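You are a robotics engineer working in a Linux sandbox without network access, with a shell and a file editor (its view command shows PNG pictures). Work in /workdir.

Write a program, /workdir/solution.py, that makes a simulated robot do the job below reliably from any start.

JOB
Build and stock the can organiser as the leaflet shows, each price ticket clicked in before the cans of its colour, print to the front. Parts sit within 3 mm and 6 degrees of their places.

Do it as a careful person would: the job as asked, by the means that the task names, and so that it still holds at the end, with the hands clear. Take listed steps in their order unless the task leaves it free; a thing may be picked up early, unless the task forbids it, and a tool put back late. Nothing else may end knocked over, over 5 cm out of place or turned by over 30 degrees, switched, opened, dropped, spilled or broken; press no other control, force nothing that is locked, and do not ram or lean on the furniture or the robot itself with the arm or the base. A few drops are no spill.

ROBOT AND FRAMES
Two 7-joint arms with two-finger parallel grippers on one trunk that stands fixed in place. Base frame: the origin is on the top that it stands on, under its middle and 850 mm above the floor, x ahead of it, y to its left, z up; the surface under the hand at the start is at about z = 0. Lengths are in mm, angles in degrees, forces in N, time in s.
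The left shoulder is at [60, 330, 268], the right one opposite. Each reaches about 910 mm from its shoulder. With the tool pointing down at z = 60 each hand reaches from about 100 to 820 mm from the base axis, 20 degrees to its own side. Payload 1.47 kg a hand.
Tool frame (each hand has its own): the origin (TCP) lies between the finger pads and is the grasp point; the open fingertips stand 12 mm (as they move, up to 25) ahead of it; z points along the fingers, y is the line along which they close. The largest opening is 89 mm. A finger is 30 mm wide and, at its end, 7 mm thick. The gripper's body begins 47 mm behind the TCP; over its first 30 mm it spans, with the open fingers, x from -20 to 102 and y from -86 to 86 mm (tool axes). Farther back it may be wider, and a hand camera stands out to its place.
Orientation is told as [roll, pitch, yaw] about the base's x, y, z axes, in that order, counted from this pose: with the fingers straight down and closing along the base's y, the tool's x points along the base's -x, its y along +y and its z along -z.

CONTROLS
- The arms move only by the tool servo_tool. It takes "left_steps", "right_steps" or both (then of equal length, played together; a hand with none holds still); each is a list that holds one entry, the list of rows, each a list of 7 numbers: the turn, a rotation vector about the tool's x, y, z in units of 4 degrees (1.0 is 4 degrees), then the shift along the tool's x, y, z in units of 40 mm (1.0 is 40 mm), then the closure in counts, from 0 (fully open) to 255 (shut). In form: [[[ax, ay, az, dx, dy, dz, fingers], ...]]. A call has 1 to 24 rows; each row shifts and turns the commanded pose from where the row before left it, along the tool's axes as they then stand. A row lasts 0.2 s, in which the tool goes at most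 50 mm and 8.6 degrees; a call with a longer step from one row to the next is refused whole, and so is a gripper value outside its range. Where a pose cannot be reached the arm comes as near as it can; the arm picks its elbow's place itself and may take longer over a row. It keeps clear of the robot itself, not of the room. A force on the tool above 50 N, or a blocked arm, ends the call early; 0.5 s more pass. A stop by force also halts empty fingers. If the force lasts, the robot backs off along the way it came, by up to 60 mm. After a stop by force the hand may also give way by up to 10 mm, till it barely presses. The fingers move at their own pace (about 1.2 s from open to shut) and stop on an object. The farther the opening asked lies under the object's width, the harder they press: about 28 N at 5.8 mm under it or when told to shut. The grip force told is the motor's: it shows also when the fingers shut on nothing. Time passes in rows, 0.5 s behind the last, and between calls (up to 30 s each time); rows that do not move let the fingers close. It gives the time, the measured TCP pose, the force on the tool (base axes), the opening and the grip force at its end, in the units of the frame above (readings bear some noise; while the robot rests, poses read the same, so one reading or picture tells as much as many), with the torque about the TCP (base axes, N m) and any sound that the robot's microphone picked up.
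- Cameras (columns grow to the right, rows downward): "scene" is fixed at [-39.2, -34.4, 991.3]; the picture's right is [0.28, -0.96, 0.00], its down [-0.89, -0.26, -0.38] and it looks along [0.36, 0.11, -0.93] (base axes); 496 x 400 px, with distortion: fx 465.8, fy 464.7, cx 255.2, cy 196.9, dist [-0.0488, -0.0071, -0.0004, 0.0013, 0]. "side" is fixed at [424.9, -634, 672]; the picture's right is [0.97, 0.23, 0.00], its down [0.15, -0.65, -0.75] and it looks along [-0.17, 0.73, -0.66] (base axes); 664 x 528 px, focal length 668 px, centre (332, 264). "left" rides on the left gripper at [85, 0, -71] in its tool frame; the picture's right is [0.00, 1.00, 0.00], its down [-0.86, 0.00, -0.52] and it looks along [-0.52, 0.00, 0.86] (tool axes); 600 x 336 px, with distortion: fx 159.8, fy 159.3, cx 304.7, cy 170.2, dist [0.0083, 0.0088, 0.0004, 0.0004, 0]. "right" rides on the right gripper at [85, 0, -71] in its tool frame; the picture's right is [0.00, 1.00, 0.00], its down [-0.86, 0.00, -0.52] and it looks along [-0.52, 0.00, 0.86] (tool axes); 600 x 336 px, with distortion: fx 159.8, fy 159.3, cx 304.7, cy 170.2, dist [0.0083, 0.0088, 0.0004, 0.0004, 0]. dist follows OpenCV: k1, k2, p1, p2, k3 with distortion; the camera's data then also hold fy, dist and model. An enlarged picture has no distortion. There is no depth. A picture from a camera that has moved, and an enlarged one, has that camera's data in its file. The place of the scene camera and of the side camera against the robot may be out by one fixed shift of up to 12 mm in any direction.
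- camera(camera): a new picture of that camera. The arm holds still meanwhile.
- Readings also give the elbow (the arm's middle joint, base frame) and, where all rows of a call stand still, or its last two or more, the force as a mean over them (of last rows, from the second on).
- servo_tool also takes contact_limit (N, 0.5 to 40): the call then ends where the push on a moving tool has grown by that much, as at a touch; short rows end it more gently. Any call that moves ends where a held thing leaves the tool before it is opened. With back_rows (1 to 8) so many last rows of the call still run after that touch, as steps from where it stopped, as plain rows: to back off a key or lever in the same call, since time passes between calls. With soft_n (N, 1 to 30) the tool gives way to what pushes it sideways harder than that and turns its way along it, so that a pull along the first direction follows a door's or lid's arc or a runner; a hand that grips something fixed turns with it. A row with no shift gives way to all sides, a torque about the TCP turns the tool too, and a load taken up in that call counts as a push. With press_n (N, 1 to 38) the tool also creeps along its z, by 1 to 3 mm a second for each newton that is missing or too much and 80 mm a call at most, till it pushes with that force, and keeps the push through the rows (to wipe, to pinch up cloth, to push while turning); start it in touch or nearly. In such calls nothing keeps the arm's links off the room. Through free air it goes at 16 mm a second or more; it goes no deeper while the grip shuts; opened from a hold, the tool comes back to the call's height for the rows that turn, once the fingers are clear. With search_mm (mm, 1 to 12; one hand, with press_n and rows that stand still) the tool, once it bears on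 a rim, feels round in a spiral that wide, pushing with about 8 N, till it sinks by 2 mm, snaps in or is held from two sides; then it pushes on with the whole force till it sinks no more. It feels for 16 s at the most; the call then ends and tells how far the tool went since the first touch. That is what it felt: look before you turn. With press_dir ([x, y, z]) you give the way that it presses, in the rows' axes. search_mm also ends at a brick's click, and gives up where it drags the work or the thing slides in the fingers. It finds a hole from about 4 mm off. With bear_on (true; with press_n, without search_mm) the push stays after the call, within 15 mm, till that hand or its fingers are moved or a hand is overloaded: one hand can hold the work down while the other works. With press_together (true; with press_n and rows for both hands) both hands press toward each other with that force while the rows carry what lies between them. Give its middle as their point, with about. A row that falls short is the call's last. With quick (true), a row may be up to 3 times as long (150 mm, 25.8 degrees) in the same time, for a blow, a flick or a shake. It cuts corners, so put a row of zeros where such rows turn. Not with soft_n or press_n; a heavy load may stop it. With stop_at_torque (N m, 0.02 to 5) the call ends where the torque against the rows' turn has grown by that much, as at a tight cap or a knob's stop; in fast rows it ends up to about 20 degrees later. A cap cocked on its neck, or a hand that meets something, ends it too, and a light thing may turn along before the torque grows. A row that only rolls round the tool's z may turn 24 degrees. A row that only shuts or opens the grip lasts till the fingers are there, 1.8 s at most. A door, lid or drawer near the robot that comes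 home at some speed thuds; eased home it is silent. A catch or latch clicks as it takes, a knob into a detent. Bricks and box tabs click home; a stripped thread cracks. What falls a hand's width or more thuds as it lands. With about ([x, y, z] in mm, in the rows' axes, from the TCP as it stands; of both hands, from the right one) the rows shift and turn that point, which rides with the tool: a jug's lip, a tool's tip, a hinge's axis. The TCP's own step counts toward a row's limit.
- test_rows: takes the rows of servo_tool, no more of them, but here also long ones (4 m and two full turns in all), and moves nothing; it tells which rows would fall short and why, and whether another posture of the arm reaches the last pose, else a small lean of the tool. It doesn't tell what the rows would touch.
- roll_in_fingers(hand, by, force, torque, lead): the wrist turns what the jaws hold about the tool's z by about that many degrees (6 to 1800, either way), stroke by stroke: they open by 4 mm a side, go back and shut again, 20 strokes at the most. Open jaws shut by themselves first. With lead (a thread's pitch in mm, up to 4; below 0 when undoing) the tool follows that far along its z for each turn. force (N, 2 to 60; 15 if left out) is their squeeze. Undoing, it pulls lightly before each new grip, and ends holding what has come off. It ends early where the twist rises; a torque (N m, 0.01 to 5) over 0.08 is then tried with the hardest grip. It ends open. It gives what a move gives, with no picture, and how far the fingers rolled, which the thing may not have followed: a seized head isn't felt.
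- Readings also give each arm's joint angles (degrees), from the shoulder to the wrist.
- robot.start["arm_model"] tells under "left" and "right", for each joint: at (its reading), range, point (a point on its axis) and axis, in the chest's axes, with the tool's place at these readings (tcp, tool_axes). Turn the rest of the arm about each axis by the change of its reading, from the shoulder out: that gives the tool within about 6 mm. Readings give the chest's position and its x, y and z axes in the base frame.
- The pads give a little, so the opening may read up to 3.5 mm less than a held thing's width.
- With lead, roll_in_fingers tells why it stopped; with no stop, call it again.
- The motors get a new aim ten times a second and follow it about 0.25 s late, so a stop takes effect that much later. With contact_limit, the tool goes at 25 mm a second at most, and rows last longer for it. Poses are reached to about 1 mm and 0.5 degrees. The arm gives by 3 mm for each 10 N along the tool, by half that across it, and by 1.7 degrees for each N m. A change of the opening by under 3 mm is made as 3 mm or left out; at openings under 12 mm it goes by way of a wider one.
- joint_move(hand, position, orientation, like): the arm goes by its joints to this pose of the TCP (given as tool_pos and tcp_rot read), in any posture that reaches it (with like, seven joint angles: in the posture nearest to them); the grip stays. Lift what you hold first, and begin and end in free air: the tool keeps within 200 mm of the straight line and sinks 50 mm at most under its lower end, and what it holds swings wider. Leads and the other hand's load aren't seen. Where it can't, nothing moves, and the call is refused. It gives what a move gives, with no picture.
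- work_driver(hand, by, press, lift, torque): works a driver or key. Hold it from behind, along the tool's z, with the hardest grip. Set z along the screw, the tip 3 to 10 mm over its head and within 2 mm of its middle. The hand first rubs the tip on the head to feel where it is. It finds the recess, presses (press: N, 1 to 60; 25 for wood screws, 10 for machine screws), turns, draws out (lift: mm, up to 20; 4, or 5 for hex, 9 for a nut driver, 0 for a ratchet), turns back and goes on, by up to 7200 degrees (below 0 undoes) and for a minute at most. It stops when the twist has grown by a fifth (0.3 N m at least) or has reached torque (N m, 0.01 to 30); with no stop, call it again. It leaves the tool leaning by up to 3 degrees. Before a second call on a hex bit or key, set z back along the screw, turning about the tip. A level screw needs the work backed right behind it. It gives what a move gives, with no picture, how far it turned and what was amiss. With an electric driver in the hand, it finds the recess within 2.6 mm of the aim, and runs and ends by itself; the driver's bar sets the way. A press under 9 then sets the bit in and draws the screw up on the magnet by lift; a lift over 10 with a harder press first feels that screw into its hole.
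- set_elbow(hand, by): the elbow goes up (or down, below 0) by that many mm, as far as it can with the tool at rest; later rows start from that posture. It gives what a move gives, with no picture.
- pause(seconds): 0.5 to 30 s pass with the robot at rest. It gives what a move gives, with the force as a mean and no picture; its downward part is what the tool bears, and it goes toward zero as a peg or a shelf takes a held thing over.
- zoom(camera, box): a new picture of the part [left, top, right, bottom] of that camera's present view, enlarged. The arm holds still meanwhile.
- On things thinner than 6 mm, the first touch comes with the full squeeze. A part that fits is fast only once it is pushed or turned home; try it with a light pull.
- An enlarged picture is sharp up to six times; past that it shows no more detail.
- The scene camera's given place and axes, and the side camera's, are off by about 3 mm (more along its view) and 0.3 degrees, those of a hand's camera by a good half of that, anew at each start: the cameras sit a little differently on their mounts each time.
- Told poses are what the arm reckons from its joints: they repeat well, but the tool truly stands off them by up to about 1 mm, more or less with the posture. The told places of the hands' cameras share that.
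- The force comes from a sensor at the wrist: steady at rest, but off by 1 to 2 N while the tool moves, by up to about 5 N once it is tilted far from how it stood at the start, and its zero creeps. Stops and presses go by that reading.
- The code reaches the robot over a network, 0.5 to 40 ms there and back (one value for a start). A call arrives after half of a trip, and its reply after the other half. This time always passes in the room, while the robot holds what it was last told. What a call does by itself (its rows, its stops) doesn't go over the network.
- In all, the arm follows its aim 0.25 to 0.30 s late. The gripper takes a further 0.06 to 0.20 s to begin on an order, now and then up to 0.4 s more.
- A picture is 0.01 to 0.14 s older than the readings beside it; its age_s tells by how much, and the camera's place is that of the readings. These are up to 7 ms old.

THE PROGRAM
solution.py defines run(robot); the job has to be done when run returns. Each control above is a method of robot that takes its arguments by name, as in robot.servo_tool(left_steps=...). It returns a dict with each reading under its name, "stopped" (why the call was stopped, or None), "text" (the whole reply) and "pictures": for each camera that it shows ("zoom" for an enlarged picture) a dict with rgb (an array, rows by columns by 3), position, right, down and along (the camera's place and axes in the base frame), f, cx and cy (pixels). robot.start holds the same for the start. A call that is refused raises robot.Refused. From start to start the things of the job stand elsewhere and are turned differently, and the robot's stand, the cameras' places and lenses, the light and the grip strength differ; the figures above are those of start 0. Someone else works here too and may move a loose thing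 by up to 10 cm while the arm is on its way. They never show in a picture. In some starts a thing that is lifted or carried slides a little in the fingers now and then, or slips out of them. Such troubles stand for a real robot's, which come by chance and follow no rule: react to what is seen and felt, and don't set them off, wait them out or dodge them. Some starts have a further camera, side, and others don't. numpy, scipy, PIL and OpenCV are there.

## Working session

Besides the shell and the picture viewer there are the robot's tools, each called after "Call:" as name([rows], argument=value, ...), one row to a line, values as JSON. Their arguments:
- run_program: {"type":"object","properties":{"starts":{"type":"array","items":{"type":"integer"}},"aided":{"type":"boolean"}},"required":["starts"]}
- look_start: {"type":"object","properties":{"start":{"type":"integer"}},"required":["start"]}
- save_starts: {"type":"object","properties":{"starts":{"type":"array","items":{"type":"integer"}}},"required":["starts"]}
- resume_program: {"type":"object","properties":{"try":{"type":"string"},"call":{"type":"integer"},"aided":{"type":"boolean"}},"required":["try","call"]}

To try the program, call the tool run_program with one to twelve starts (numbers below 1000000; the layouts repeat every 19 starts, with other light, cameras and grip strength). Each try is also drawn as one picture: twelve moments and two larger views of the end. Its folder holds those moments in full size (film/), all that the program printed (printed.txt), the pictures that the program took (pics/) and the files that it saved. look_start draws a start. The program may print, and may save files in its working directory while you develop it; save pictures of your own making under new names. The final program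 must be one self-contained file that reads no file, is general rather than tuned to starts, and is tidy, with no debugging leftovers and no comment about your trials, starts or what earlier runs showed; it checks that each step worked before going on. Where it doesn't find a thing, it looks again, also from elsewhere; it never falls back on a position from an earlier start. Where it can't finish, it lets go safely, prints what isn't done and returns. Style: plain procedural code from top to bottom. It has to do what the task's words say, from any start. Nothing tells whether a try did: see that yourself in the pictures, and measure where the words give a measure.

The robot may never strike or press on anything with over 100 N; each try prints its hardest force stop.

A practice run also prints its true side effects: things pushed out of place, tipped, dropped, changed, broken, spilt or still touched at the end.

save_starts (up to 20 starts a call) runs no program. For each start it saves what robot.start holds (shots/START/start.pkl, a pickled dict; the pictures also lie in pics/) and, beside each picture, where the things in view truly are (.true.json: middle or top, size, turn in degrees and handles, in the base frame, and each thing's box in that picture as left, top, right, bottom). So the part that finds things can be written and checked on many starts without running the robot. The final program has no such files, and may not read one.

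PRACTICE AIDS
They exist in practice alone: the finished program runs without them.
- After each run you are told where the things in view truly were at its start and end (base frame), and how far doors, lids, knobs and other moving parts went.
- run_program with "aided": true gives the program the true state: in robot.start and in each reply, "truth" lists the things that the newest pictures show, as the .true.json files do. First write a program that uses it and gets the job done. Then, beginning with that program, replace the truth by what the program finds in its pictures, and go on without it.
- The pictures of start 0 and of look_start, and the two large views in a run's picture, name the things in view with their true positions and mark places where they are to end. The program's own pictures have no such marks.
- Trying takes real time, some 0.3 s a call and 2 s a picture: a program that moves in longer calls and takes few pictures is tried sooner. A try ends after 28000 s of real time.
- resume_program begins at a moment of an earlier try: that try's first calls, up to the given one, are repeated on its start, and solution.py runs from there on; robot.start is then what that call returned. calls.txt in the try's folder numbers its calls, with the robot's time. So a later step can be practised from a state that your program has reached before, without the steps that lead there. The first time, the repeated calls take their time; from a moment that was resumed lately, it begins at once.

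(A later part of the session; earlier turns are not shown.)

```bash
cd /workdir && cat src/c_move.py src/d_see.py
```

```text
# ---------------------------------------------------------------------------------------------
# Moving

def call(cell, control, **arguments):
    """Use one of the robot's controls and keep its readings."""
    reply = getattr(cell.robot, control)(**arguments)
    cell.readings.update(reply)
    cell.heard += [sound for sound in ("snap", "thud") if sound in str(reply.get("heard"))]
    for hand, held in cell.held.items():
        if held:
            held.part.pose = tool_pose(cell, hand) @ held.in_hand
    return reply


def reading(cell, hand, name):
    return np.array(cell.readings[f"{hand}_{name}"], float)


def joints_of(cell, hand):
    return reading(cell, hand, "joint angles")


def tool_pose(cell, hand):
    return shift(*reading(cell, hand, "tool_pos")) @ turn("xyz", reading(cell, hand, "tcp_rot")) @ DOWN


def counts_for(gap):
    return int(np.clip(round((FULL_GAP - gap) / GAP_PER_COUNT), 0, SHUT))


def servo_rows(cell, hand, rows, **options):
    """Play rows of turn and shift with the fingers as last ordered. Returns why they were stopped."""
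    rows = [[*map(float, row), cell.counts[hand]] for row in rows]
    for first in range(0, len(rows), 24):
        reply = call(cell, "servo_tool", **{f"{hand}_steps": [rows[first:first + 24]]}, **options)
        if reply["stopped"]:
            cell.aim[hand] = tool_pose(cell, hand)
            return reply["stopped"]
    return None


def servo(cell, hand, *legs, **options):
    """Move in straight lines. Each leg is a pose and the length of a row on the way to it."""
    rows = []
    for goal, stride in legs:
        step = inverse(cell.aim[hand]) @ goal
        twist = Rotation.from_matrix(step[:3, :3]).as_rotvec()
        distance, angle = apart(cell.aim[hand], goal)
        count = int(np.ceil(max(distance / stride, angle / 8, 1)))
        for i in range(count):
            along = Rotation.from_rotvec(-twist * i / count).apply(step[:3, 3])
            rows.append(np.r_[np.degrees(twist) / 4, along / 40] / count)
        cell.aim[hand] = goal
    return servo_rows(cell, hand, rows, **options)


def set_fingers(cell, hand, gap):
    if cell.counts[hand] != counts_for(gap):
        cell.counts[hand] = counts_for(gap)
        servo_rows(cell, hand, [np.zeros(6)])


def travel(cell, hand, goal):
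    """Bring an arm to a posture on a way that is clear. Returns why it was stopped."""
    corners = route(cell, hand, joints_of(cell, hand), goal)
    if corners is None:
        log(cell, "NO WAY", hand, joints_of(cell, hand), goal)  # DEV
        return "no clear way"
    # Only on short moves does the arm surely keep to the straight line between two postures.
    stops = [joints_of(cell, hand)]
    for corner in corners:
        places = link_frames(hand, np.linspace(stops[-1], corner, 9))[:, 7, :3, 3]
        length = np.linalg.norm(np.diff(places, axis=0), axis=1).sum()
        count = int(max(length / 230, np.abs(corner - stops[-1])[:6].max() / 50)) + 1
        stops += list(np.linspace(stops[-1], corner, count + 1)[1:])
    for joints in stops[1:]:
        pose = link_frames(hand, joints)[0, 7]
        angles = Rotation.from_matrix((pose @ DOWN)[:3, :3]).as_euler("xyz", degrees=True)
        try:
            reply = call(cell, "joint_move", hand=hand, position=pose[:3, 3].tolist(),
                         orientation=angles.tolist(), like=joints.tolist())
        except cell.robot.Refused as refusal:
            log(cell, "REFUSED", hand, joints, str(refusal)[:200])  # DEV
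            return str(refusal)
        cell.aim[hand] = tool_pose(cell, hand) if reply["stopped"] else pose
        if reply["stopped"]:
            return reply["stopped"]
    return None


def take_turn(cell, hand):
    """Make room for this arm by sending the other one to its rest."""
    if np.abs(joints_of(cell, other(hand)) - cell.rest[other(hand)]).max() > 5:
        stopped = travel(cell, other(hand), cell.rest[other(hand)])
        if stopped:
            raise RuntimeError(f"the {other(hand)} arm cannot get out of the way: {stopped}")
        cell.rest[other(hand)] = joints_of(cell, other(hand))
    cell.active = hand


def hover(cell, hand, poses):
    """Bring a hand to the one of these poses that is easiest to take. Returns whether it did."""
    take_turn(cell, hand)
    blocks = obstacles(cell)
    idle = arm_as_balls(cell, other(hand), joints_of(cell, other(hand)))
    options = []
    for pose in poses:
        if tool_gaps(blocks, pose[None], tool_balls(FULL_GAP)).min() > 10:
            joints, cost = stances(blocks, hand, idle, pose, (0, 0, 0))
            options += zip(cost + travel_time(joints_of(cell, hand), joints), joints)
    options.sort(key=lambda option: option[0])
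    return any(travel(cell, hand, joints) is None for _, joints in options[:3])


# ---------------------------------------------------------------------------------------------
# Seeing

LEVEL = (9, 9, 0, 0, 0, 9)


def camera_pose(picture):
    pose = shift(*picture["position"])
    pose[:3, :3] = np.transpose([picture["right"], picture["down"], picture["along"]])
    return pose


def as_view(picture, correction):
    """A picture with its colour cast and exposure evened out, and the camera that took it."""
    image = picture["rgb"].astype(np.float32)
    pixels = image.reshape(-1, 3)[::7] + 1
    cast = np.median(pixels / pixels.mean(1, keepdims=True), 0)
    image = image / cast
    return SimpleNamespace(image=(image / np.median(pixels.mean(1))).astype(np.float32),
                           pose=camera_pose(picture) @ correction, f=picture["f"],
                           centre=np.array([picture["cx"], picture["cy"]]), covers=[])


def project(view, points):
    seen = transform(inverse(view.pose), points)
    return seen[..., :2] / np.maximum(seen[..., 2:], 1e-3) * view.f + view.centre


def sample(image, pixels):
    """The image's values at these places (rows by columns by 2), NaN outside of it."""
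    pixels = np.clip(pixels, -99, 9999).astype(np.float32)
    return cv2.remap(image, pixels[..., 0], pixels[..., 1], cv2.INTER_LINEAR,
                     borderMode=cv2.BORDER_CONSTANT, borderValue=(np.nan,) * 3)


def hidden(view, points):
    """Which points have something known between them and the camera."""
    covered = np.zeros(len(points), bool)
    for item in view.covers:
        size = item.half + (item.radius, item.radius, 0)
        start = transform(item.inward, points)
        way = transform(item.inward, [view.pose[:3, 3]]) - start + 1e-9
        a, b = (-size - start) / way, (size - start) / way
        enter, leave = np.minimum(a, b).max(1), np.maximum(a, b).min(1)
        if item.radius > 0:
            pace = np.linalg.norm(way[:, :2], axis=1)
            nearest = -(start * way)[:, :2].sum(1) / pace ** 2
            miss = np.linalg.norm((start + nearest[:, None] * way)[:, :2], axis=1)
            chord = np.sqrt(np.maximum(item.radius ** 2 - miss ** 2, 0)) / pace
            enter, leave = np.maximum(enter, nearest - chord), np.minimum(leave, nearest + chord)
        covered |= (np.maximum(enter, 0.01) < leave) & (enter < 1)
    return covered


def edge_points(corners, colour, spacing):
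    """Points along a closed outline: each row holds the place, the direction, and the colour inside."""
    rows = []
    for a, b in zip(corners, np.roll(corners, -1, 0)):
        length = np.linalg.norm(b - a)
        count = int(max(length / spacing, 3))
        for share in (np.arange(count) + 1) / (count + 1):
            rows.append([*(a + share * (b - a)), *((b - a) / length), *TINTS[colour]])
    return np.array(rows)


def silhouette(view, pose, corners, colour, spacing):
    """Edge points round a convex body as this view shows it, in the body's frame."""
    pixels = project(view, transform(pose, corners)).astype(np.float32)
    hull = cv2.convexHull(pixels, clockwise=False, returnPoints=False)[:, 0]
    return edge_points(corners[hull], colour, spacing)


def rectangle(width, depth, z=0.0):
    """Corners in the order that the edge points of an outline seen from above need."""
    return np.array([(-1, -1, 0), (-1, 1, 0), (1, 1, 0), (1, -1, 0)]) * (width / 2, depth / 2, 0) + (0, 0, z)


def facing(view, pose):
    """How squarely the camera faces the front of a part, from -1 (its back) to 1."""
    sight = transform(inverse(pose), [view.pose[:3, 3]])[0]
    return -sight[1] / np.linalg.norm(sight)


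def part_edges(view, pose, kind, colour):
    """Edge points round a plate or ticket, with its tabs if it has fallen, and round its label."""
    width, thickness, height = SIZES[kind]
    cut = CORNER_CUTS[kind]
    corners = np.r_[rectangle(width, thickness), rectangle(width, thickness, height - cut),
                    rectangle(width - 2 * cut, thickness, height)]
    edges = silhouette(view, pose, corners, colour, 4)
    for tab in TABS[kind] if pose[2, 2] < 0.8 else ():
        corners = np.r_[rectangle(TAB_WIDTH, 4), rectangle(TAB_WIDTH, 4, -TAB_DEPTH)] + (tab, 0, 0)
        edges = np.r_[edges, silhouette(view, pose, corners, colour, 3)]
        edges = edges[(np.abs(edges[:, 0] - tab) > TAB_WIDTH / 2 + 1) | (np.abs(edges[:, 2]) > 0.5)]
    if kind == "ticket" and facing(view, pose) > 0.15:
        label = [(side * LABEL[0] / 2, -thickness / 2, LABEL[top]) for side, top in ((-1, 1), (-1, 2), (1, 2), (1, 1))]
        return np.r_[edges, edge_points(np.array(label), "white", 3)]
    return edges


def base_edges(view, pose, slots):
    body = np.r_[rectangle(*BASE_SIZE[:2]), rectangle(*BASE_SIZE[:2], -BASE_SIZE[2])]
    rows = [edge_points(transform(slot, rectangle(*SLOT_SIZE)), "black", 5) for slot in slots]
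    return np.concatenate([silhouette(view, pose, body, "black", 10)] + rows)


def measure_edges(view, pose, edges, reach):
    """Find each edge point in the picture, up to so many mm from where the pose puts it.

    Returns the points that are in view, their normals in the picture, where they were found
    along these normals, and how distinct they are.
    """
    points = transform(pose, edges[:, :3])
    pixels = project(view, points)
    along = project(view, transform(pose, edges[:, :3] + edges[:, 3:6])) - pixels
    along /= np.linalg.norm(along, axis=1, keepdims=True) + 1e-9
    normals = along[:, ::-1] * (1, -1)
    scale = view.f / np.linalg.norm(pose[:3, 3] - view.pose[:3, 3])
    span = max(reach * scale, 2.0)
    offsets = np.arange(-np.ceil(span) - 2, np.ceil(span) + 2.1, 0.5)
    lines = pixels[:, None] + offsets[:, None] * normals[:, None]
    colours = sum(sample(view.image, lines + side * along[:, None]) for side in (-1, 0, 1)) / 3
    profile = (colours * edges[:, None, 6:]).sum(2)
    usable = np.isfinite(profile).all(1) & ~hidden(view, points)
    if not usable.any():
        return edges[:0, :3], normals[:0], offsets[:0], offsets[:0]
    profile, brightness = profile[usable], colours[usable].mean(2)
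    fall = cv2.GaussianBlur(profile[:, :-4] - profile[:, 4:], (5, 1), 1)
    offsets, rows = offsets[2:-2], np.arange(len(fall))
    best = np.argmax((fall * (1 - 0.5 * (offsets / offsets[-1]) ** 2))[:, 1:-1], 1) + 1
    before, peak, after = fall[rows, best - 1], fall[rows, best], fall[rows, best + 1]
    fine = np.clip(0.5 * (before - after) / np.minimum(before - 2 * peak + after, -1e-6), -1, 1)
    found = (pixels * normals).sum(1)[usable] + offsets[best] + 0.5 * fine
    contrast = peak / (brightness[rows, best + 2] + 0.15)
    return edges[usable, :3], normals[usable], found, np.clip((contrast - 0.04) / 0.12, 0, 1)


def edge_errors(view, pose, measured):
    points, normals, found, _ = measured
    return (project(view, transform(pose, points)) * normals).sum(1) - found


def fit_pose(views, pose, edges_of, doubt=LEVEL, reaches=(5, 2.5, 1.2)):
    """Shift and turn a pose until the edges lie on those in the pictures.

    The doubt says how far the pose may be out along and about each of its own axes.
    Returns the pose and the share of the edge points in view that agree with it.
    """
    scale = np.mean([view.f / np.linalg.norm(pose[:3, 3] - view.pose[:3, 3]) for view in views])
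    values, fitted = np.zeros(7), pose

    def errors_at(trial):
        return np.concatenate([edge_errors(view, trial, some) for view, some in zip(views, measured)])

    def residuals(trial):
        # The last unknown is how much blur and glare make the outline swell.
        errors = errors_at(pose @ nudge(trial[:6] * doubt)) / scale + 0.6 * np.tanh(trial[6] / 2)
        return np.r_[np.arcsinh(errors * 8 / reach) * reach / 8 * weights, 0.7 * trial]

    for reach in reaches:
        measured = [measure_edges(view, fitted, edges_of(view, fitted), reach) for view in views]
        weights = np.concatenate([some[3] for some in measured])
        if weights.sum() < 8:
            return pose, 0.0
        values = least_squares(residuals, values).x
        fitted = pose @ nudge(values[:6] * doubt)
    return fitted, np.mean((np.abs(errors_at(fitted)) < max(0.7 * scale, 0.8)) & (weights > 0.2))


def camera_correction(views, base, slots):
    """How a camera sits on its mount, from views of the base between which the hand has turned."""
    values = np.zeros(12)
    told = [view.pose for view in views]
    for reach in (6, 3, 1.2):
        pose = base @ nudge(values[6:])
        measured = [measure_edges(view, pose, base_edges(view, pose, slots), reach) for view in views]

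        def residuals(trial):
            errors = [trial * (0.3, 0.3, 0.3, 3, 3, 3, 0, 0, 3, 3, 3, 0)]
            for view, start, some in zip(views, told, measured):
                view.pose = start @ nudge(trial[:6])
                errors.append(edge_errors(view, base @ nudge(trial[6:]), some) * some[3])
            return np.concatenate(errors)

        values = least_squares(residuals, values, loss="soft_l1", f_scale=reach / 4).x
    return nudge(values[:6])


def carried(pose, edges):
    return np.c_[transform(pose, edges[:, :3]), edges[:, 3:6] @ pose[:3, :3].T, edges[:, 6:]]


def top_edges(kind, colour):
    """Edge points round the top face of a plate or ticket."""
    width, thickness, height = SIZES[kind]
    return edge_points(rectangle(width - 2 * CORNER_CUTS[kind], thickness, height), colour, 3)


def rim_edges(radii):
    angles = np.radians(np.arange(0, 360, 3))
    across, along = np.c_[np.cos(angles), np.sin(angles), 0 * angles], np.c_[np.sin(angles), -np.cos(angles), 0 * angles]
    return np.concatenate([np.c_[across * radius + (0, 0, SIZES["can"][2]), along, np.tile(TINTS["white"], (120, 1))]
                           for radius in radii])


def search(view, edges, middle, radius, yaws=(0,), count=1, grain=2.0, lines=False):
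    """The upright poses round a middle at which these level edges match the picture best, with scores.

    With lines, it does not matter which side of an edge is the brighter one.
    """
    def directions(x, y):
        return np.stack([x * x - y * y, 2 * x * y] if lines else [x, y], -1)

    extent = int(np.linalg.norm(edges[:, :2], axis=1).max() / grain) + 2
    span = int(radius / grain)
    grid = np.arange(-span - extent, span + extent + 1) * grain
    plane = np.dstack([*np.meshgrid(grid, grid), np.zeros((len(grid),) * 2)]) + middle
    blur = max(0.3 * grain * view.f / np.linalg.norm(view.pose[:3, 3] - middle), 0.7)
    smooth = cv2.GaussianBlur(view.image, (0, 0), blur)
    layers = []
    for level in np.unique(edges[:, [2, 6, 7, 8]], axis=0):
        colours = sample(smooth, project(view, plane + (0, 0, level[0])))
        tint = (colours @ level[1:]).astype(np.float32)
        x, y = cv2.Sobel(tint, -1, 1, 0) / 4, cv2.Sobel(tint, -1, 0, 1) / 4
        size = np.hypot(x, y) + (0.04 + 0.1 * colours.mean(2)) * (0.25 if lines else 1)
        slope = np.nan_to_num(directions(x / size, y / size))
        layers.append((slope, edges[(edges[:, [2, 6, 7, 8]] == level).all(1)]))
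    scores = np.zeros((len(yaws), 2 * span + 1, 2 * span + 1), np.float32)
    for score, yaw in zip(scores, yaws):
        for slope, some in layers:
            some = carried(turn("z", yaw), some)
            columns, rows = np.round(some[:, :2].T / grain).astype(int) + extent
            stencil = np.zeros((2 * extent + 1, 2 * extent + 1, 2), np.float32)
            np.add.at(stencil, (rows, columns), directions(some[:, 4], -some[:, 3]))
            score += cv2.matchTemplate(slope, stencil, cv2.TM_CCORR) / len(edges)
    best, found = scores.max(0), []
    for _ in range(count):
        row, column = np.unravel_index(np.argmax(best), best.shape)
        place = middle + grain * np.array([column - span, row - span, 0])
        found.append((upright(*place, yaws[np.argmax(scores[:, row, column])]), best[row, column]))
        best[max(row - 12, 0):row + 13, max(column - 12, 0):column + 13] = -1
    return found


def fit_can(view, pose, reach=6):
    """Find a standing can by its lid, whose pull tab also tells how it is turned. Returns pose and score."""
    rim = rim_edges(RIM_RADII)
    lid = np.r_[rim, edge_points(rectangle(*PULL_TAB[0]) + PULL_TAB[1], "white", 0.2)]
    (pose, _), = search(view, rim, pose[:3, 3], reach, grain=0.4, lines=True)
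    (pose, _), = search(view, lid, pose[:3, 3], 3, np.arange(0, 360, 4), grain=0.6, lines=True)
    return search(view, lid, pose[:3, 3], 1.3, yaw_of(pose) + np.arange(-4, 5), grain=0.3, lines=True)[0]


def surface_colours(view, pose, points, normals):
    """The colours at those points of a body's surface that face the camera."""
    world = transform(pose, points)
    sight = view.pose[:3, 3] - world
    facing = (sight * (normals @ pose[:3, :3].T)).sum(1) > 0.12 * np.linalg.norm(sight, axis=1)
    colours = sample(view.image, project(view, world)[None])[0]
    return colours[facing & np.isfinite(colours).all(1) & ~hidden(view, world)]


def can_colour(view, pose):
    """The colour of a can's shoulder and side, or None if it is none of the three."""
    rings = ((25.3, 103, 0.5), (26.5, 97, 0), (26.5, 88, 0), (26.5, 78, 0), (26.5, 68, 0))
    rows = np.array([(r * np.cos(a), r * np.sin(a), z, np.cos(a), np.sin(a), up)
                     for r, z, up in rings for a in np.radians(np.arange(0, 360, 6))])
    colours = surface_colours(view, pose, rows[:, :3], rows[:, 3:])
    if len(colours) < 15:
        return None
    warmth = (colours[:, 0] - colours[:, 2]) / (colours.sum(1) + 0.3)
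    low, high = np.percentile(warmth, (30, 70))
    view.note = (round(low, 2), round(high, 2), round(np.percentile(colours.mean(1), 30), 2), len(colours))  # DEV
    if high > 0.12:
        return "orange"
    if low < -0.08:
        return "blue"
    return "black" if np.percentile(colours.mean(1), 30) < 0.6 else None


def ticket_colour(view, pose):
    top = np.array([(x, y, SIZES["ticket"][2]) for x in range(-18, 19, 2) for y in (-1, 0, 1)])
    colours = surface_colours(view, pose, top, np.tile((0, 0, 1), (len(top), 1)))
    if len(colours) < 15:
        return None
    warmth = np.median((colours[:, 0] - colours[:, 2]) / (colours.sum(1) + 0.3))
    view.note = (warmth, np.median(colours))  # DEV
    return "orange" if warmth > 0.12 else "blue" if warmth < -0.1 else "black"


def shows_print(view, pose):
    """Whether the face of a ticket that the camera sees bears the white price label."""
    side = -np.sign(facing(view, pose))
    points = np.array([(x, 4 * side, z) for x in range(-18, 19, 2) for z in range(8, 25, 2)])
    top = np.array([(x, 0, SIZES["ticket"][2]) for x in range(-18, 19, 2)])
    face = surface_colours(view, pose, points, np.tile((0, side, 0), (len(points), 1)))
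    edge = surface_colours(view, pose, top, np.tile((0, 0, 1), (len(top), 1)))
    if len(face) < 30 or len(edge) < 5 or abs(facing(view, pose)) < 0.15:
        return None
    view.note = (np.percentile(face.min(1), 70), np.median(edge.min(1)))  # DEV
    return np.percentile(face.min(1), 70) > 1.5 * np.median(edge.min(1))


def look(cell, camera, pose=None, size=None):
    """An enlarged view that takes in a box standing on a pose, or else all that the camera sees."""
    lens = cell.robot.start["pictures"][camera]
    frame = np.array(lens["rgb"].shape[1::-1])
    low, high = np.zeros(2), frame
    if camera in HANDS:
        call(cell, "pause", seconds=0.5)
    if pose is not None:
        mount = tool_pose(cell, camera) @ cell.mounts[camera] if camera in HANDS else camera_pose(lens)
        sight = SimpleNamespace(pose=mount, f=lens["f"], centre=(lens["cx"], lens["cy"]))
        corners = transform(pose, np.r_[rectangle(*size[:2]), rectangle(*size)])
        pixels = np.clip(project(sight, corners), 0, frame)
        half = max(np.max(np.ptp(pixels, axis=0) / frame), 0.17) * frame / 2
        middle = np.clip((pixels.min(0) + pixels.max(0)) / 2, half, frame - half)
        low, high = middle - half, middle + half
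    reply = call(cell, "zoom", camera=camera, box=[int(value) for value in (*low, *high)])
    view = as_view(reply["pictures"]["zoom"], cell.corrections.get(camera, np.eye(4)))
    view.calibrated = camera in cell.corrections
    for hand in HANDS:
        tool, gap = tool_pose(cell, hand), reading(cell, hand, "finger_gap")
        view.covers += [block(tool @ shift(0, side * (gap / 2 + 8), -50), (30, 15, 50 + fingertip(gap)))
                        for side in (-1, 1)] + [block(tool @ shift(z=-200), (44, 120, 160))]
    view.covers += [part_block(part, -3 if part.kind == "can" else -1) for part in cell.parts]
    return view


def group_edges(view, pose, members):
    """Edge points of several parts, each given with its pose in the frame of the group."""
    return np.concatenate([np.zeros((0, 9))] + [
        carried(local, part_edges(view, pose @ local, part.kind, part.colour)) for part, local in members])


def empty_slots(cell):
    taken = [part.step for part in cell.parts]
    return [seat_pose(np.eye(4), step) @ shift(tab)
            for step, (kind, *_) in enumerate(LEAFLET) if step not in taken for tab in TABS[kind]]


def fit_base(cell, view, pose, reaches=(5, 2.5, 1.2)):
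    """Fit the base, with the plates that stand in it."""
    members = [(part, seat_pose(np.eye(4), part.step)) for part in cell.parts
               if part.step is not None and part.kind != "can"]

    def edges_of(_, trial):
        return np.r_[base_edges(view, trial, empty_slots(cell)), group_edges(view, trial, members)]

    level = upright(*pose[:2, 3], BASE_SIZE[2], yaw_of(pose))
    pose, _ = fit_pose([view], level, edges_of, reaches=reaches[:2])
    # Until a camera has been calibrated, it may be out along its line of sight.
    pose, share = fit_pose([view], pose, edges_of, (9, 9, 0 if view.calibrated else 1.5, 0, 0, 9), reaches[1:])
    return upright(*pose[:2, 3], BASE_SIZE[2], yaw_of(pose)), share


def fit_parts(view, pose, parts, doubt=LEVEL, reaches=(5, 2.5, 1.2)):
    """Fit parts that keep their places to each other. Returns the move that does it, and the share."""
    members = [(part, inverse(pose) @ part.pose) for part in parts]
    fitted, share = fit_pose([view], pose, lambda _, trial: group_edges(view, trial, members), doubt, reaches)
    return fitted @ inverse(pose), share


def fit_freely(views, part, pose, reaches, doubt=(6, 6, 6, 12, 12, 12)):
    """Fit a part that may lie in any way to several views. Returns the pose and the share."""
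    middle = shift(z=SIZES[part.kind][2] / 2)

    def edges_of(view, trial):
        return carried(inverse(middle), part_edges(view, trial @ inverse(middle), part.kind, part.colour))

    fitted, share = fit_pose(views, pose @ middle, edges_of, doubt, reaches)
    return fitted @ inverse(middle), share


def slope_field(views, colour, twins, axes):
    """At each point of a grid, the way in which the views show the colour to grow, leaving out its twins."""
    grid = np.stack(np.meshgrid(*axes, indexing="ij"), -1)
    field = np.zeros(grid.shape, np.float32)
    for view in views:
        image = cv2.GaussianBlur(view.image, (0, 0), 1.5)
        for twin in twins:
            width, thickness, height = np.add(SIZES[twin.kind], (3, 3, 1.5))
            corners = transform(twin.pose, np.r_[rectangle(width, thickness), rectangle(width, thickness, height)])
            cv2.fillConvexPoly(image, cv2.convexHull(project(view, corners).astype(np.int32)), (np.nan,) * 3)
        colours = sample(image, project(view, grid).reshape(len(grid), -1, 2)).reshape(grid.shape)
        slope = np.stack(np.gradient(colours @ TINTS[colour]), -1)
        size = np.linalg.norm(slope, axis=3) + 0.02 + 0.05 * colours.mean(3)
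        field += np.nan_to_num(slope / size[..., None]) / len(views)
    return field


def search_freely(views, part, twins, middle, radius=130, grain=2.5):
    """Poses round a middle at which the outline of a plate or ticket, lying in any way, matches the views."""
    low = np.r_[middle[:2] - radius, -5]
    axes = [np.arange(start, start + span, grain) for start, span in zip(low, (2 * radius, 2 * radius, 115))]
    sharp = slope_field(views, part.colour, twins, axes)
    centre = shift(z=SIZES[part.kind][2] / 2)
    edges = carried(inverse(centre), edge_points(profile(part.kind), part.colour, SIZES[part.kind][0] / 7))
    inward = np.cross(edges[:, 3:6], (0, 1, 0))

    def scores(poses, field):
        places = np.clip((transform(poses, edges[:, :3]) - low) / grain + 0.5, 0, np.subtract(field.shape[:3], 1))
        slopes = field[tuple(np.moveaxis(places.astype(int), 2, 0))]
        return ((slopes @ poses[:, :3, :3]) * inward).sum(2).mean(1)

    def scatter(count, distance, degrees):
        moves = np.tile(np.eye(4), (count, 1, 1))
        moves[:, :3, :3] = Rotation.from_rotvec(np.radians(rng.normal(0, degrees, (count, 3)))).as_matrix()
        moves[:, :3, 3] = rng.normal(0, distance, (count, 3))
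        return moves

    # Many random poses that rest on the top or a carrier, half of them nearly flat, then the best improve.
    rng = np.random.default_rng(0)
    flat = np.array([turn("z", yaw) @ turn("x", 90) for yaw in range(360)])
    poses = np.r_[flat[rng.integers(0, 360, 80000)] @ scatter(80000, 0, 9), scatter(80000, 0, 150)]
    poses[:, 2, 3] = rng.uniform(0, 22, len(poses)) - transform(poses, edges[:, :3])[..., 2].min(1)
    poses[:, :2, 3] = middle[:2] + rng.uniform(-radius, radius, (len(poses), 2)) * 0.85
    for count, blur in ((6000, 4), (3000, 3), (1500, 2.5), (800, 2), (500, 1.5), (400, 1)):
        field = gaussian_filter(sharp, np.array([blur, blur, blur, 0]) / grain)
        poses = poses[np.argsort(-scores(poses, field))[:count]]
        for _ in range(4):
            trials = np.r_[poses, np.tile(poses, (5, 1, 1)) @ scatter(5 * count, 0.6 * blur, 1.6 * blur)]
            poses = trials[scores(trials, field).reshape(6, count).argmax(0) * count + np.arange(count)]
    found = []
    for pose in poses[np.argsort(-scores(poses, sharp))]:
        if all(apart(pose, item)[0] > 6 or pose[:3, 2] @ item[:3, 2] < 0.96 for item in found):
            found.append(pose)
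    return [pose @ inverse(centre) for pose in found[:6]]


def spot_part(cell, views, part, middle):
    """The pose in which these views show a plate or ticket round a middle, however it lies, or None."""
    poses = search_freely(views, part, [item for item in cell.parts if item.colour == part.colour], middle)
    for view, z in zip(views, (CARRIER_TOP, CARRIER_TOP + TAB_DEPTH) * 2):
        standing = search(view, top_edges(part.kind, part.colour), np.r_[middle[:2], z], 130, range(0, 180, 3), 5)
        poses += [pose for pose, _ in standing if all(apart(pose, item.pose)[0] > 22 for item in cell.parts)][:2]
    spins = (0, 180) if part.kind == "ticket" else (0,)
    fits = [fit_freely(views, part, pose @ turn("z", spin), (2, 1.2)) for pose in poses + [part.pose] for spin in spins]
    fits.sort(key=lambda fit: -fit[1])
    fits += [fit_freely(views, part, pose, (5, 2.5, 1.2)) for pose in [fit[0] for fit in fits[:4]] + [part.pose]]
    pose, share = max((fit for fit in fits if all(apart(fit[0], item.pose)[0] > 12 for item in cell.parts)),
                      key=lambda fit: fit[1], default=(None, 0))
    log(cell, "spotted", part.kind, part.colour, pose, share, "tilt", np.degrees(np.arccos(pose[2, 2])), truth(cell, part, pose), [fit[1] for fit in fits])  # DEV
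    return pose if share > 0.48 else None


def spot_can(cell, views, part, middle):
    """The pose in which these views show a standing can round a middle, or None."""
    rim, best, highest = rim_edges(RIM_RADII[::2]), None, 0.25
    for view, z in product(views[:2], (0, CARRIER_TOP)):
        for pose, _ in search(view, rim, np.r_[middle[:2], z], 130, count=8, grain=1.5, lines=True):
            colours = [can_colour(some, pose) for some in views]
            if colours.count(part.colour) > 1 and all(apart(pose, item.pose)[0] > 24 for item in cell.parts):
                score = np.mean([search(some, rim, pose[:3, 3], 2, grain=1, lines=True)[0][1] for some in views])
                log(cell, "can spotted", pose, score, colours, verbose=True)  # DEV
                if score > highest:
                    best, highest = pose, score
    return best
```

```bash
cd /workdir && sed -n 1,330p src/e_job.py
```

```text
# ---------------------------------------------------------------------------------------------
# Finding the things

def new_part(kind, colour, pose):
    return SimpleNamespace(kind=kind, colour=colour, pose=pose, step=None)


def move_base(cell, pose):
    """Note a new pose of the base, and of all that stands in it."""
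    for part in cell.parts:
        if part.step is not None:
            part.pose = pose @ inverse(cell.base) @ part.pose
    cell.base = pose


def views_over(cell, point, size, height=330, ahead=30):
    """Views from above of a place, one after the other, each from elsewhere."""
    for hand in sorted(HANDS, key=lambda name: np.linalg.norm(point - SHOULDERS[name])):
        for side in (0, 180, 90, -90):
            poses = [upright(*point[:2], height, side + yaw) @ shift(ahead + x) @ DOWN
                     for yaw in (0, 30, -30) for x in (0, -30, 40)]
            if hover(cell, hand, poses):
                yield hand, look(cell, hand, shift(*point), size)


def find_rack(cell):
    """Find the rack with the plates. It also tells where the furniture stands."""
    slots = [(kind, colour, upright(x, y, 0, yaw)) for kind, colour, x, y, yaw in RACK_SLOTS]
    edges = np.concatenate([carried(slot, top_edges(kind, colour)) for kind, colour, slot in slots])
    middle = np.array([330, 380, CARRIER_TOP])
    for camera, size in (("right", (420, 600, 60)), ("left", (420, 600, 60)), ("scene", (420, 600, 60))):
        view = look(cell, camera, shift(*middle), size)
        for pose, score in search(view, edges, middle, 200, np.arange(-12, 13, 2), 2):
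            parts = [new_part(kind, colour, pose @ slot) for kind, colour, slot in slots]
            view.covers += [part_block(part, -1) for part in parts]
            move, share = fit_parts(view, pose, parts)
            del view.covers[-len(parts):]
            log(cell, "rack", camera, move @ pose, score, share)  # DEV
            if share > 0.5:
                cell.parts += [new_part(part.kind, part.colour, move @ part.pose) for part in parts]
                cell.anchor = (move @ pose)[:3, 3] * (1, 1, 0)
                return
    raise RuntimeError("the rack with the plates was not found")


def spot_base(cell, view, middle, radius):
    """Look for the base in one view, however it is turned. Returns whether it was there."""
    slots = [edge_points(transform(slot, rectangle(*SLOT_SIZE)), "black", 4) for slot in empty_slots(cell)]
    tops = [carried(seat_pose(np.eye(4), part.step), top_edges(part.kind, part.colour))
            for part in cell.parts if part.step is not None]
    edges = np.concatenate([edge_points(rectangle(*BASE_SIZE[:2]), "black", 8)] + slots + tops)
    fits = [fit_base(cell, view, pose) for pose, _ in search(view, edges, middle, radius, np.arange(0, 360, 2), 3)]
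    pose, share = max(fits, key=lambda fit: fit[1])
    log(cell, "base spotted", pose, [fit[1] for fit in fits])  # DEV
    if share > 0.55:
        move_base(cell, pose)
    return share > 0.55


def find_base(cell):
    middle = cell.anchor + (-20, -250, 0) if cell.base is None else cell.base[:3, 3] * (1, 1, 0)
    middle, size = middle + (0, 0, BASE_SIZE[2]), (400, 400, 0)
    if not spot_base(cell, look(cell, cell.active, shift(*middle), size), middle, 150):
        if not any(spot_base(cell, view, middle, 170) for _, view in views_over(cell, middle, size)):
            raise RuntimeError("the base was not found")


def calibrate(cell, hand):
    """Learn how a hand's camera sits on its mount, from two views of the base."""
    views, yaws = [], np.arange(0, 360, 30)
    for _ in range(4):
        x, y = cell.base[:2, 3]
        if not hover(cell, hand, [upright(x, y, 200, yaw) @ shift(out) @ DOWN for yaw in yaws for out in (20, -20)]):
            break
        view = look(cell, hand, cell.base, (*BASE_SIZE[:2], 0))
        pose, share = fit_base(cell, view, cell.base, (9, 3, 1.2))
        log(cell, "calibration view", hand, pose, share)  # DEV
        if share < 0.6 or views and apart(pose, cell.base)[0] > 8:
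            views = []
            find_base(cell)
            continue
        move_base(cell, pose)
        views.append(view)
        if len(views) == 2:
            cell.corrections[hand] = camera_correction(views, cell.base, empty_slots(cell))
            log(cell, "correction", cell.corrections[hand][:3, 3], apart(np.eye(4), cell.corrections[hand])[1])  # DEV
            return
        now = yaw_of(tool_pose(cell, hand) @ DOWN)
        yaws = [yaw for yaw in range(0, 360, 30) if abs(wrapped(yaw - now)) > 110]


def missing(cell, kind):
    """The colours of the parts of a kind whose whereabouts are not known."""
    colours = [step[1] for step in LEAFLET if step[0] == kind]
    for part in cell.parts:
        if part.kind == kind:
            colours.remove(part.colour)
    return colours


def confirm(cell, hand, part):
    """Zoom in on a place where a can or ticket seems to stand, and note it if one does."""
    width, _, height = SIZES[part.kind]
    ball = transform(part.pose, [(0, 0, height)])[None], np.array([10])
    if gaps(obstacles(cell), *ball).min() < -5:
        return
    view = look(cell, hand, part.pose, (width + 20, width + 20, height))
    if part.kind == "can":
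        part.pose, score = fit_can(view, part.pose)
        found, colour = score > 0.26, can_colour(view, part.pose)
    else:
        move, score = fit_parts(view, part.pose, [part])
        part.pose = move @ part.pose
        found, colour = score > 0.55, ticket_colour(view, part.pose)
    log(cell, "  confirm", part.kind, part.colour, part.pose, score, colour, getattr(view, "note", None))  # DEV
    if found and colour in missing(cell, part.kind) and part.colour in (colour, None):
        cell.parts.append(new_part(part.kind, colour, part.pose))


def find_stock(cell):
    """Find the cans and tickets whose whereabouts are not known."""
    middle = cell.anchor + (-10, -514, CARRIER_TOP)
    for hand, view in views_over(cell, middle + (0, 0, 50), (270, 270, 0)):
        for pose, score in search(view, rim_edges(RIM_RADII[::2]), middle, 220, count=10, grain=1.5, lines=True):
            if missing(cell, "can") and score > 0.3:
                confirm(cell, hand, new_part("can", None, pose))
        for colour in ("orange", "blue", "black"):
            if colour not in missing(cell, "ticket"):
                continue
            in_row = [part.pose @ shift(side * TICKET_PITCH) for part in cell.parts for side in (1, -1)
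                      if part.kind == "ticket" and part.step is None and colour == "black"]
            spotted = search(view, top_edges("ticket", colour), middle - (95, 0, 0), 130, np.arange(-180, 0, 4), 3)
            for pose in in_row + [pose for pose, _ in spotted]:
                if colour in missing(cell, "ticket"):
                    confirm(cell, hand, new_part("ticket", colour, pose))
        if len(cell.parts) == len(LEAFLET):
            return
    raise RuntimeError("not all cans and tickets were found")


def survey(cell):
    raised = cell.aim["right"].copy()
    raised[[0, 2], 3] = 380, 370
    servo(cell, "right", (raised, 45))
    find_rack(cell)
    cell.rest = {hand: rest_posture(cell, hand) for hand in HANDS}
    find_base(cell)
    calibrate(cell, "right")
    find_stock(cell)
    calibrate(cell, "left")


def follow_carrier(cell, view, part, radius=0):
    """Note how the rack or the tray that a part came in has moved, by what still stands in it."""
    kinds = ("can", "ticket") if part.kind in ("can", "ticket") else ("tall stop", "low stop", "divider")
    group = [item for item in cell.parts if item.kind in kinds and item.step is None and stands(item)]
    members = [item for item in group if item.kind != "can"]
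    if not members:
        return
    middle = shift(*np.mean([item.pose[:2, 3] for item in members], 0), CARRIER_TOP)
    move, share = fit_parts(view, middle, members)
    if share < 0.4 and radius:
        tops = [carried(levelled(inverse(middle) @ item.pose), top_edges(item.kind, item.colour)) for item in members]
        (pose, _), = search(view, np.concatenate(tops), middle[:3, 3], radius, range(-60, 61, 2))
        moved = [new_part(item.kind, item.colour, pose @ inverse(middle) @ item.pose) for item in members]
        move, share = fit_parts(imagine(view, covers=[part_block(item, -1) for item in moved]), pose, moved)
        move = move @ pose @ inverse(middle)
    log(cell, "  carrier", apart(move @ middle, middle), share, verbose=not radius)  # DEV
    if share > 0.5:
        for item in [item for item in group if item is not part] + [part]:
            item.pose = move @ item.pose
        cell.vacated = [(kind, move @ slot if kind in kinds else slot) for kind, slot in cell.vacated]


def find_again(cell, part, last=None):
    """Look from several sides for a part that has gone from its place, or fell on its way from there."""
    log(cell, "LOST", part.kind, part.colour, part.pose, last, cell.heard)  # DEV
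    cell.parts = [item for item in cell.parts if item is not part]
    if last is None:
        for _, view in islice(views_over(cell, part.pose[:3, 3], (440, 440, 60)), 1):
            follow_carrier(cell, view, part, 130)
    first = part.pose[:2, 3]
    last = first if last is None else last[:2]
    places = list(np.linspace(last, first, int(np.ceil(np.linalg.norm(last - first) / 150)) + 1))
    spot, level, height = (spot_can, 110, 330) if part.kind == "can" else (spot_part, CARRIER_TOP, 240)
    for place in places + [last + step for step in ((0, 150), (0, -150), (-130, 0), (130, 0))]:
        middle = np.r_[place, level]
        views = [view for _, view in islice(views_over(cell, middle, (260, 260, 40), height, -30), 4)]
        pose = spot(cell, views, part, middle) if len(views) > 1 else None
        if pose is not None:
            part.pose = pose
            cell.parts.append(part)
            return
    raise RuntimeError(f"a {part.colour} {part.kind} was not found again")


def measure_part(view, part):
    """Where a view shows a part that is about where it should be, or None."""
    if part.kind == "can":
        pose, share = fit_can(view, part.pose)
        view.share = share  # DEV
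        return pose if share > 0.28 else None
    if not stands(part):
        pose, share = fit_freely([view], part, part.pose, (2.5, 1.2), (1, 1, 1, 0.5, 0.5, 0.5))
        view.share = share  # DEV
        return pose if share > 0.45 else None
    # A plate may lean either way in its slot.
    fits = [fit_freely([view], part, levelled(part.pose) @ turn("x", lean), (5, 2.5, 1.2), (9, 9, 0, 3, 0, 9))
            for lean in ((0,) if part.kind == "ticket" else (0, 4.5, -4.5))]
    pose, share = fits[0] if fits[0][1] > 0.9 else max(fits, key=lambda fit: fit[1])
    view.share = share  # DEV
    return pose if share > 0.55 else None


def see_part(cell, part):
    """Measure a part afresh from above. Returns whether it is still about where it was."""
    width, _, height = SIZES[part.kind]
    depth = 150 if "stop" in part.kind and stands(part) and part.step is None else 60
    view = look(cell, cell.active, part.pose, (width + 30, depth, height))
    if part.kind not in ("can", "ticket") and stands(part) and part.step is None:
        follow_carrier(cell, view, part)
    pose = measure_part(view, part)
    log(cell, "  seen", pose, view.share, pose is not None and apart(pose, part.pose), pose is not None and tilt_of(pose), truth(cell, part, pose))  # DEV
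    if pose is None:
        return False
    part.pose = pose
    if part.kind == "ticket" and shows_print(view, pose) not in (facing(view, pose) > 0, None):
        part.pose = pose @ turn("z", 180)
        log(cell, "PRINT FLIPPED")  # DEV
    return True


def see_base(cell):
    """Measure the base afresh from above. Returns whether it is still about where it was."""
    view = look(cell, cell.active, cell.base, (*BASE_SIZE[:2], 60))
    pose, share = fit_base(cell, view, cell.base)
    log(cell, "  base", pose, "moved", apart(pose, cell.base), share, verbose=share > 0.6)  # DEV
    if share > 0.45:
        move_base(cell, pose)
    return share > 0.45


# ---------------------------------------------------------------------------------------------
# Handling one part

def holds(cell, hand):
    return reading(cell, hand, "finger_gap") > 1.5


def shut_on(cell, hand, width):
    """Shut the fingers. Returns whether they have met something of this width."""
    set_fingers(cell, hand, 0)
    log(cell, "  grip", reading(cell, hand, "finger_gap"), reading(cell, hand, "contact_force"), verbose=True)  # DEV
    return abs(reading(cell, hand, "finger_gap") - width) < (2.5 if width < 9 else 4)


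def come_down(cell, hand, goal, clear, beyond):
    """Come down to a pose, feeling the way over the last stretch and a little beyond.

    Returns how far short of the pose that ended, or None if the arm could not follow.
    """
    way = way_in(goal)
    near = shift(*way * clear) @ goal
    height = max(cell.aim[hand][2, 3] - near[2, 3], 0)
    stopped = (servo(cell, hand, (shift(z=height) @ near, 20), (near, 35))
               or servo(cell, hand, (shift(*way * -beyond) @ goal, 4), contact_limit=7))
    if not stopped and apart(tool_pose(cell, hand), cell.aim[hand])[0] > 3 + beyond:
        log(cell, "FELL SHORT", tool_pose(cell, hand), cell.aim[hand])  # DEV
        return None
    return (tool_pose(cell, hand) - goal)[:3, 3] @ way


def rise(cell, hand, height, way=(0, 0, 1)):
    start = cell.aim[hand]
    clear = shift(*np.multiply(way, 14)) @ start
    return servo(cell, hand, (clear, 7), (shift(z=height - 14) @ clear, 35))


def press_down(cell, hand, rows, **options):
    down = tool_pose(cell, hand)[:3, :3].T @ (0, 0, -1)
    stopped = servo_rows(cell, hand, np.zeros((rows, 6)), press_dir=down.tolist(), **options)
    cell.aim[hand] = tool_pose(cell, hand)
    log(cell, "   pressed", options, cell.aim[hand][:3, 3], reading(cell, hand, "contact_force"), cell.heard)  # DEV
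    return stopped or ""


def grip(cell, plan):
    """Take hold of a part. Returns whether the fingers have it."""
    hand, part, width = plan.hand, plan.part, grip_width(plan.part.kind, plan.grasp)
    take_turn(cell, hand)
    set_fingers(cell, hand, open_gap(width))
    if travel(cell, hand, plan.posture):
        cell.failed[hand].append(plan.posture)
        return False
    before, over = part.pose, cell.aim[hand]
    if not see_part(cell, part):
        if part.step is None:
            find_again(cell, part)
        else:
            find_base(cell)
        return False
    if part.kind == "can":
        plan.grasp = turn("z", yaw_of(before) - yaw_of(part.pose)) @ plan.grasp
    elif apart(before, part.pose)[1] > 15:
        return False
    goal = grasp_frame(part) @ plan.grasp
    above = come_down(cell, hand, goal, 36, 0 if stands(part) else 6)
    log(cell, "  reached", above, reading(cell, hand, "contact_force"), verbose=stands(part))  # DEV
    if above is not None and above < 3:
        if not stands(part):
            # The fingertips may touch the ground, and they advance as they shut.
            advance = fingertip(width) - fingertip(open_gap(width))
            servo(cell, hand, (shift(*way_in(goal) * (advance + 0.5)) @ tool_pose(cell, hand), 3))
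        if shut_on(cell, hand, width):
            missed = (inverse(goal) @ tool_pose(cell, hand))[:3, 3] * (1, 0, 1)
            cell.held[hand] = held_part(part, plan.grasp @ shift(*missed))
            return True
    log(cell, "GRIP FAILED", above, tool_pose(cell, hand), reading(cell, hand, "finger_gap"))  # DEV
    if above is None or not stands(part):
        cell.failed[hand].append(plan.posture)
    set_fingers(cell, hand, open_gap(width))
    rise(cell, hand, over[2, 3] - cell.aim[hand][2, 3], way_in(goal))
    return False


def let_go(cell, hand):
    """Take the weight off the hand, open it, and rise."""
    held = cell.held[hand]
```

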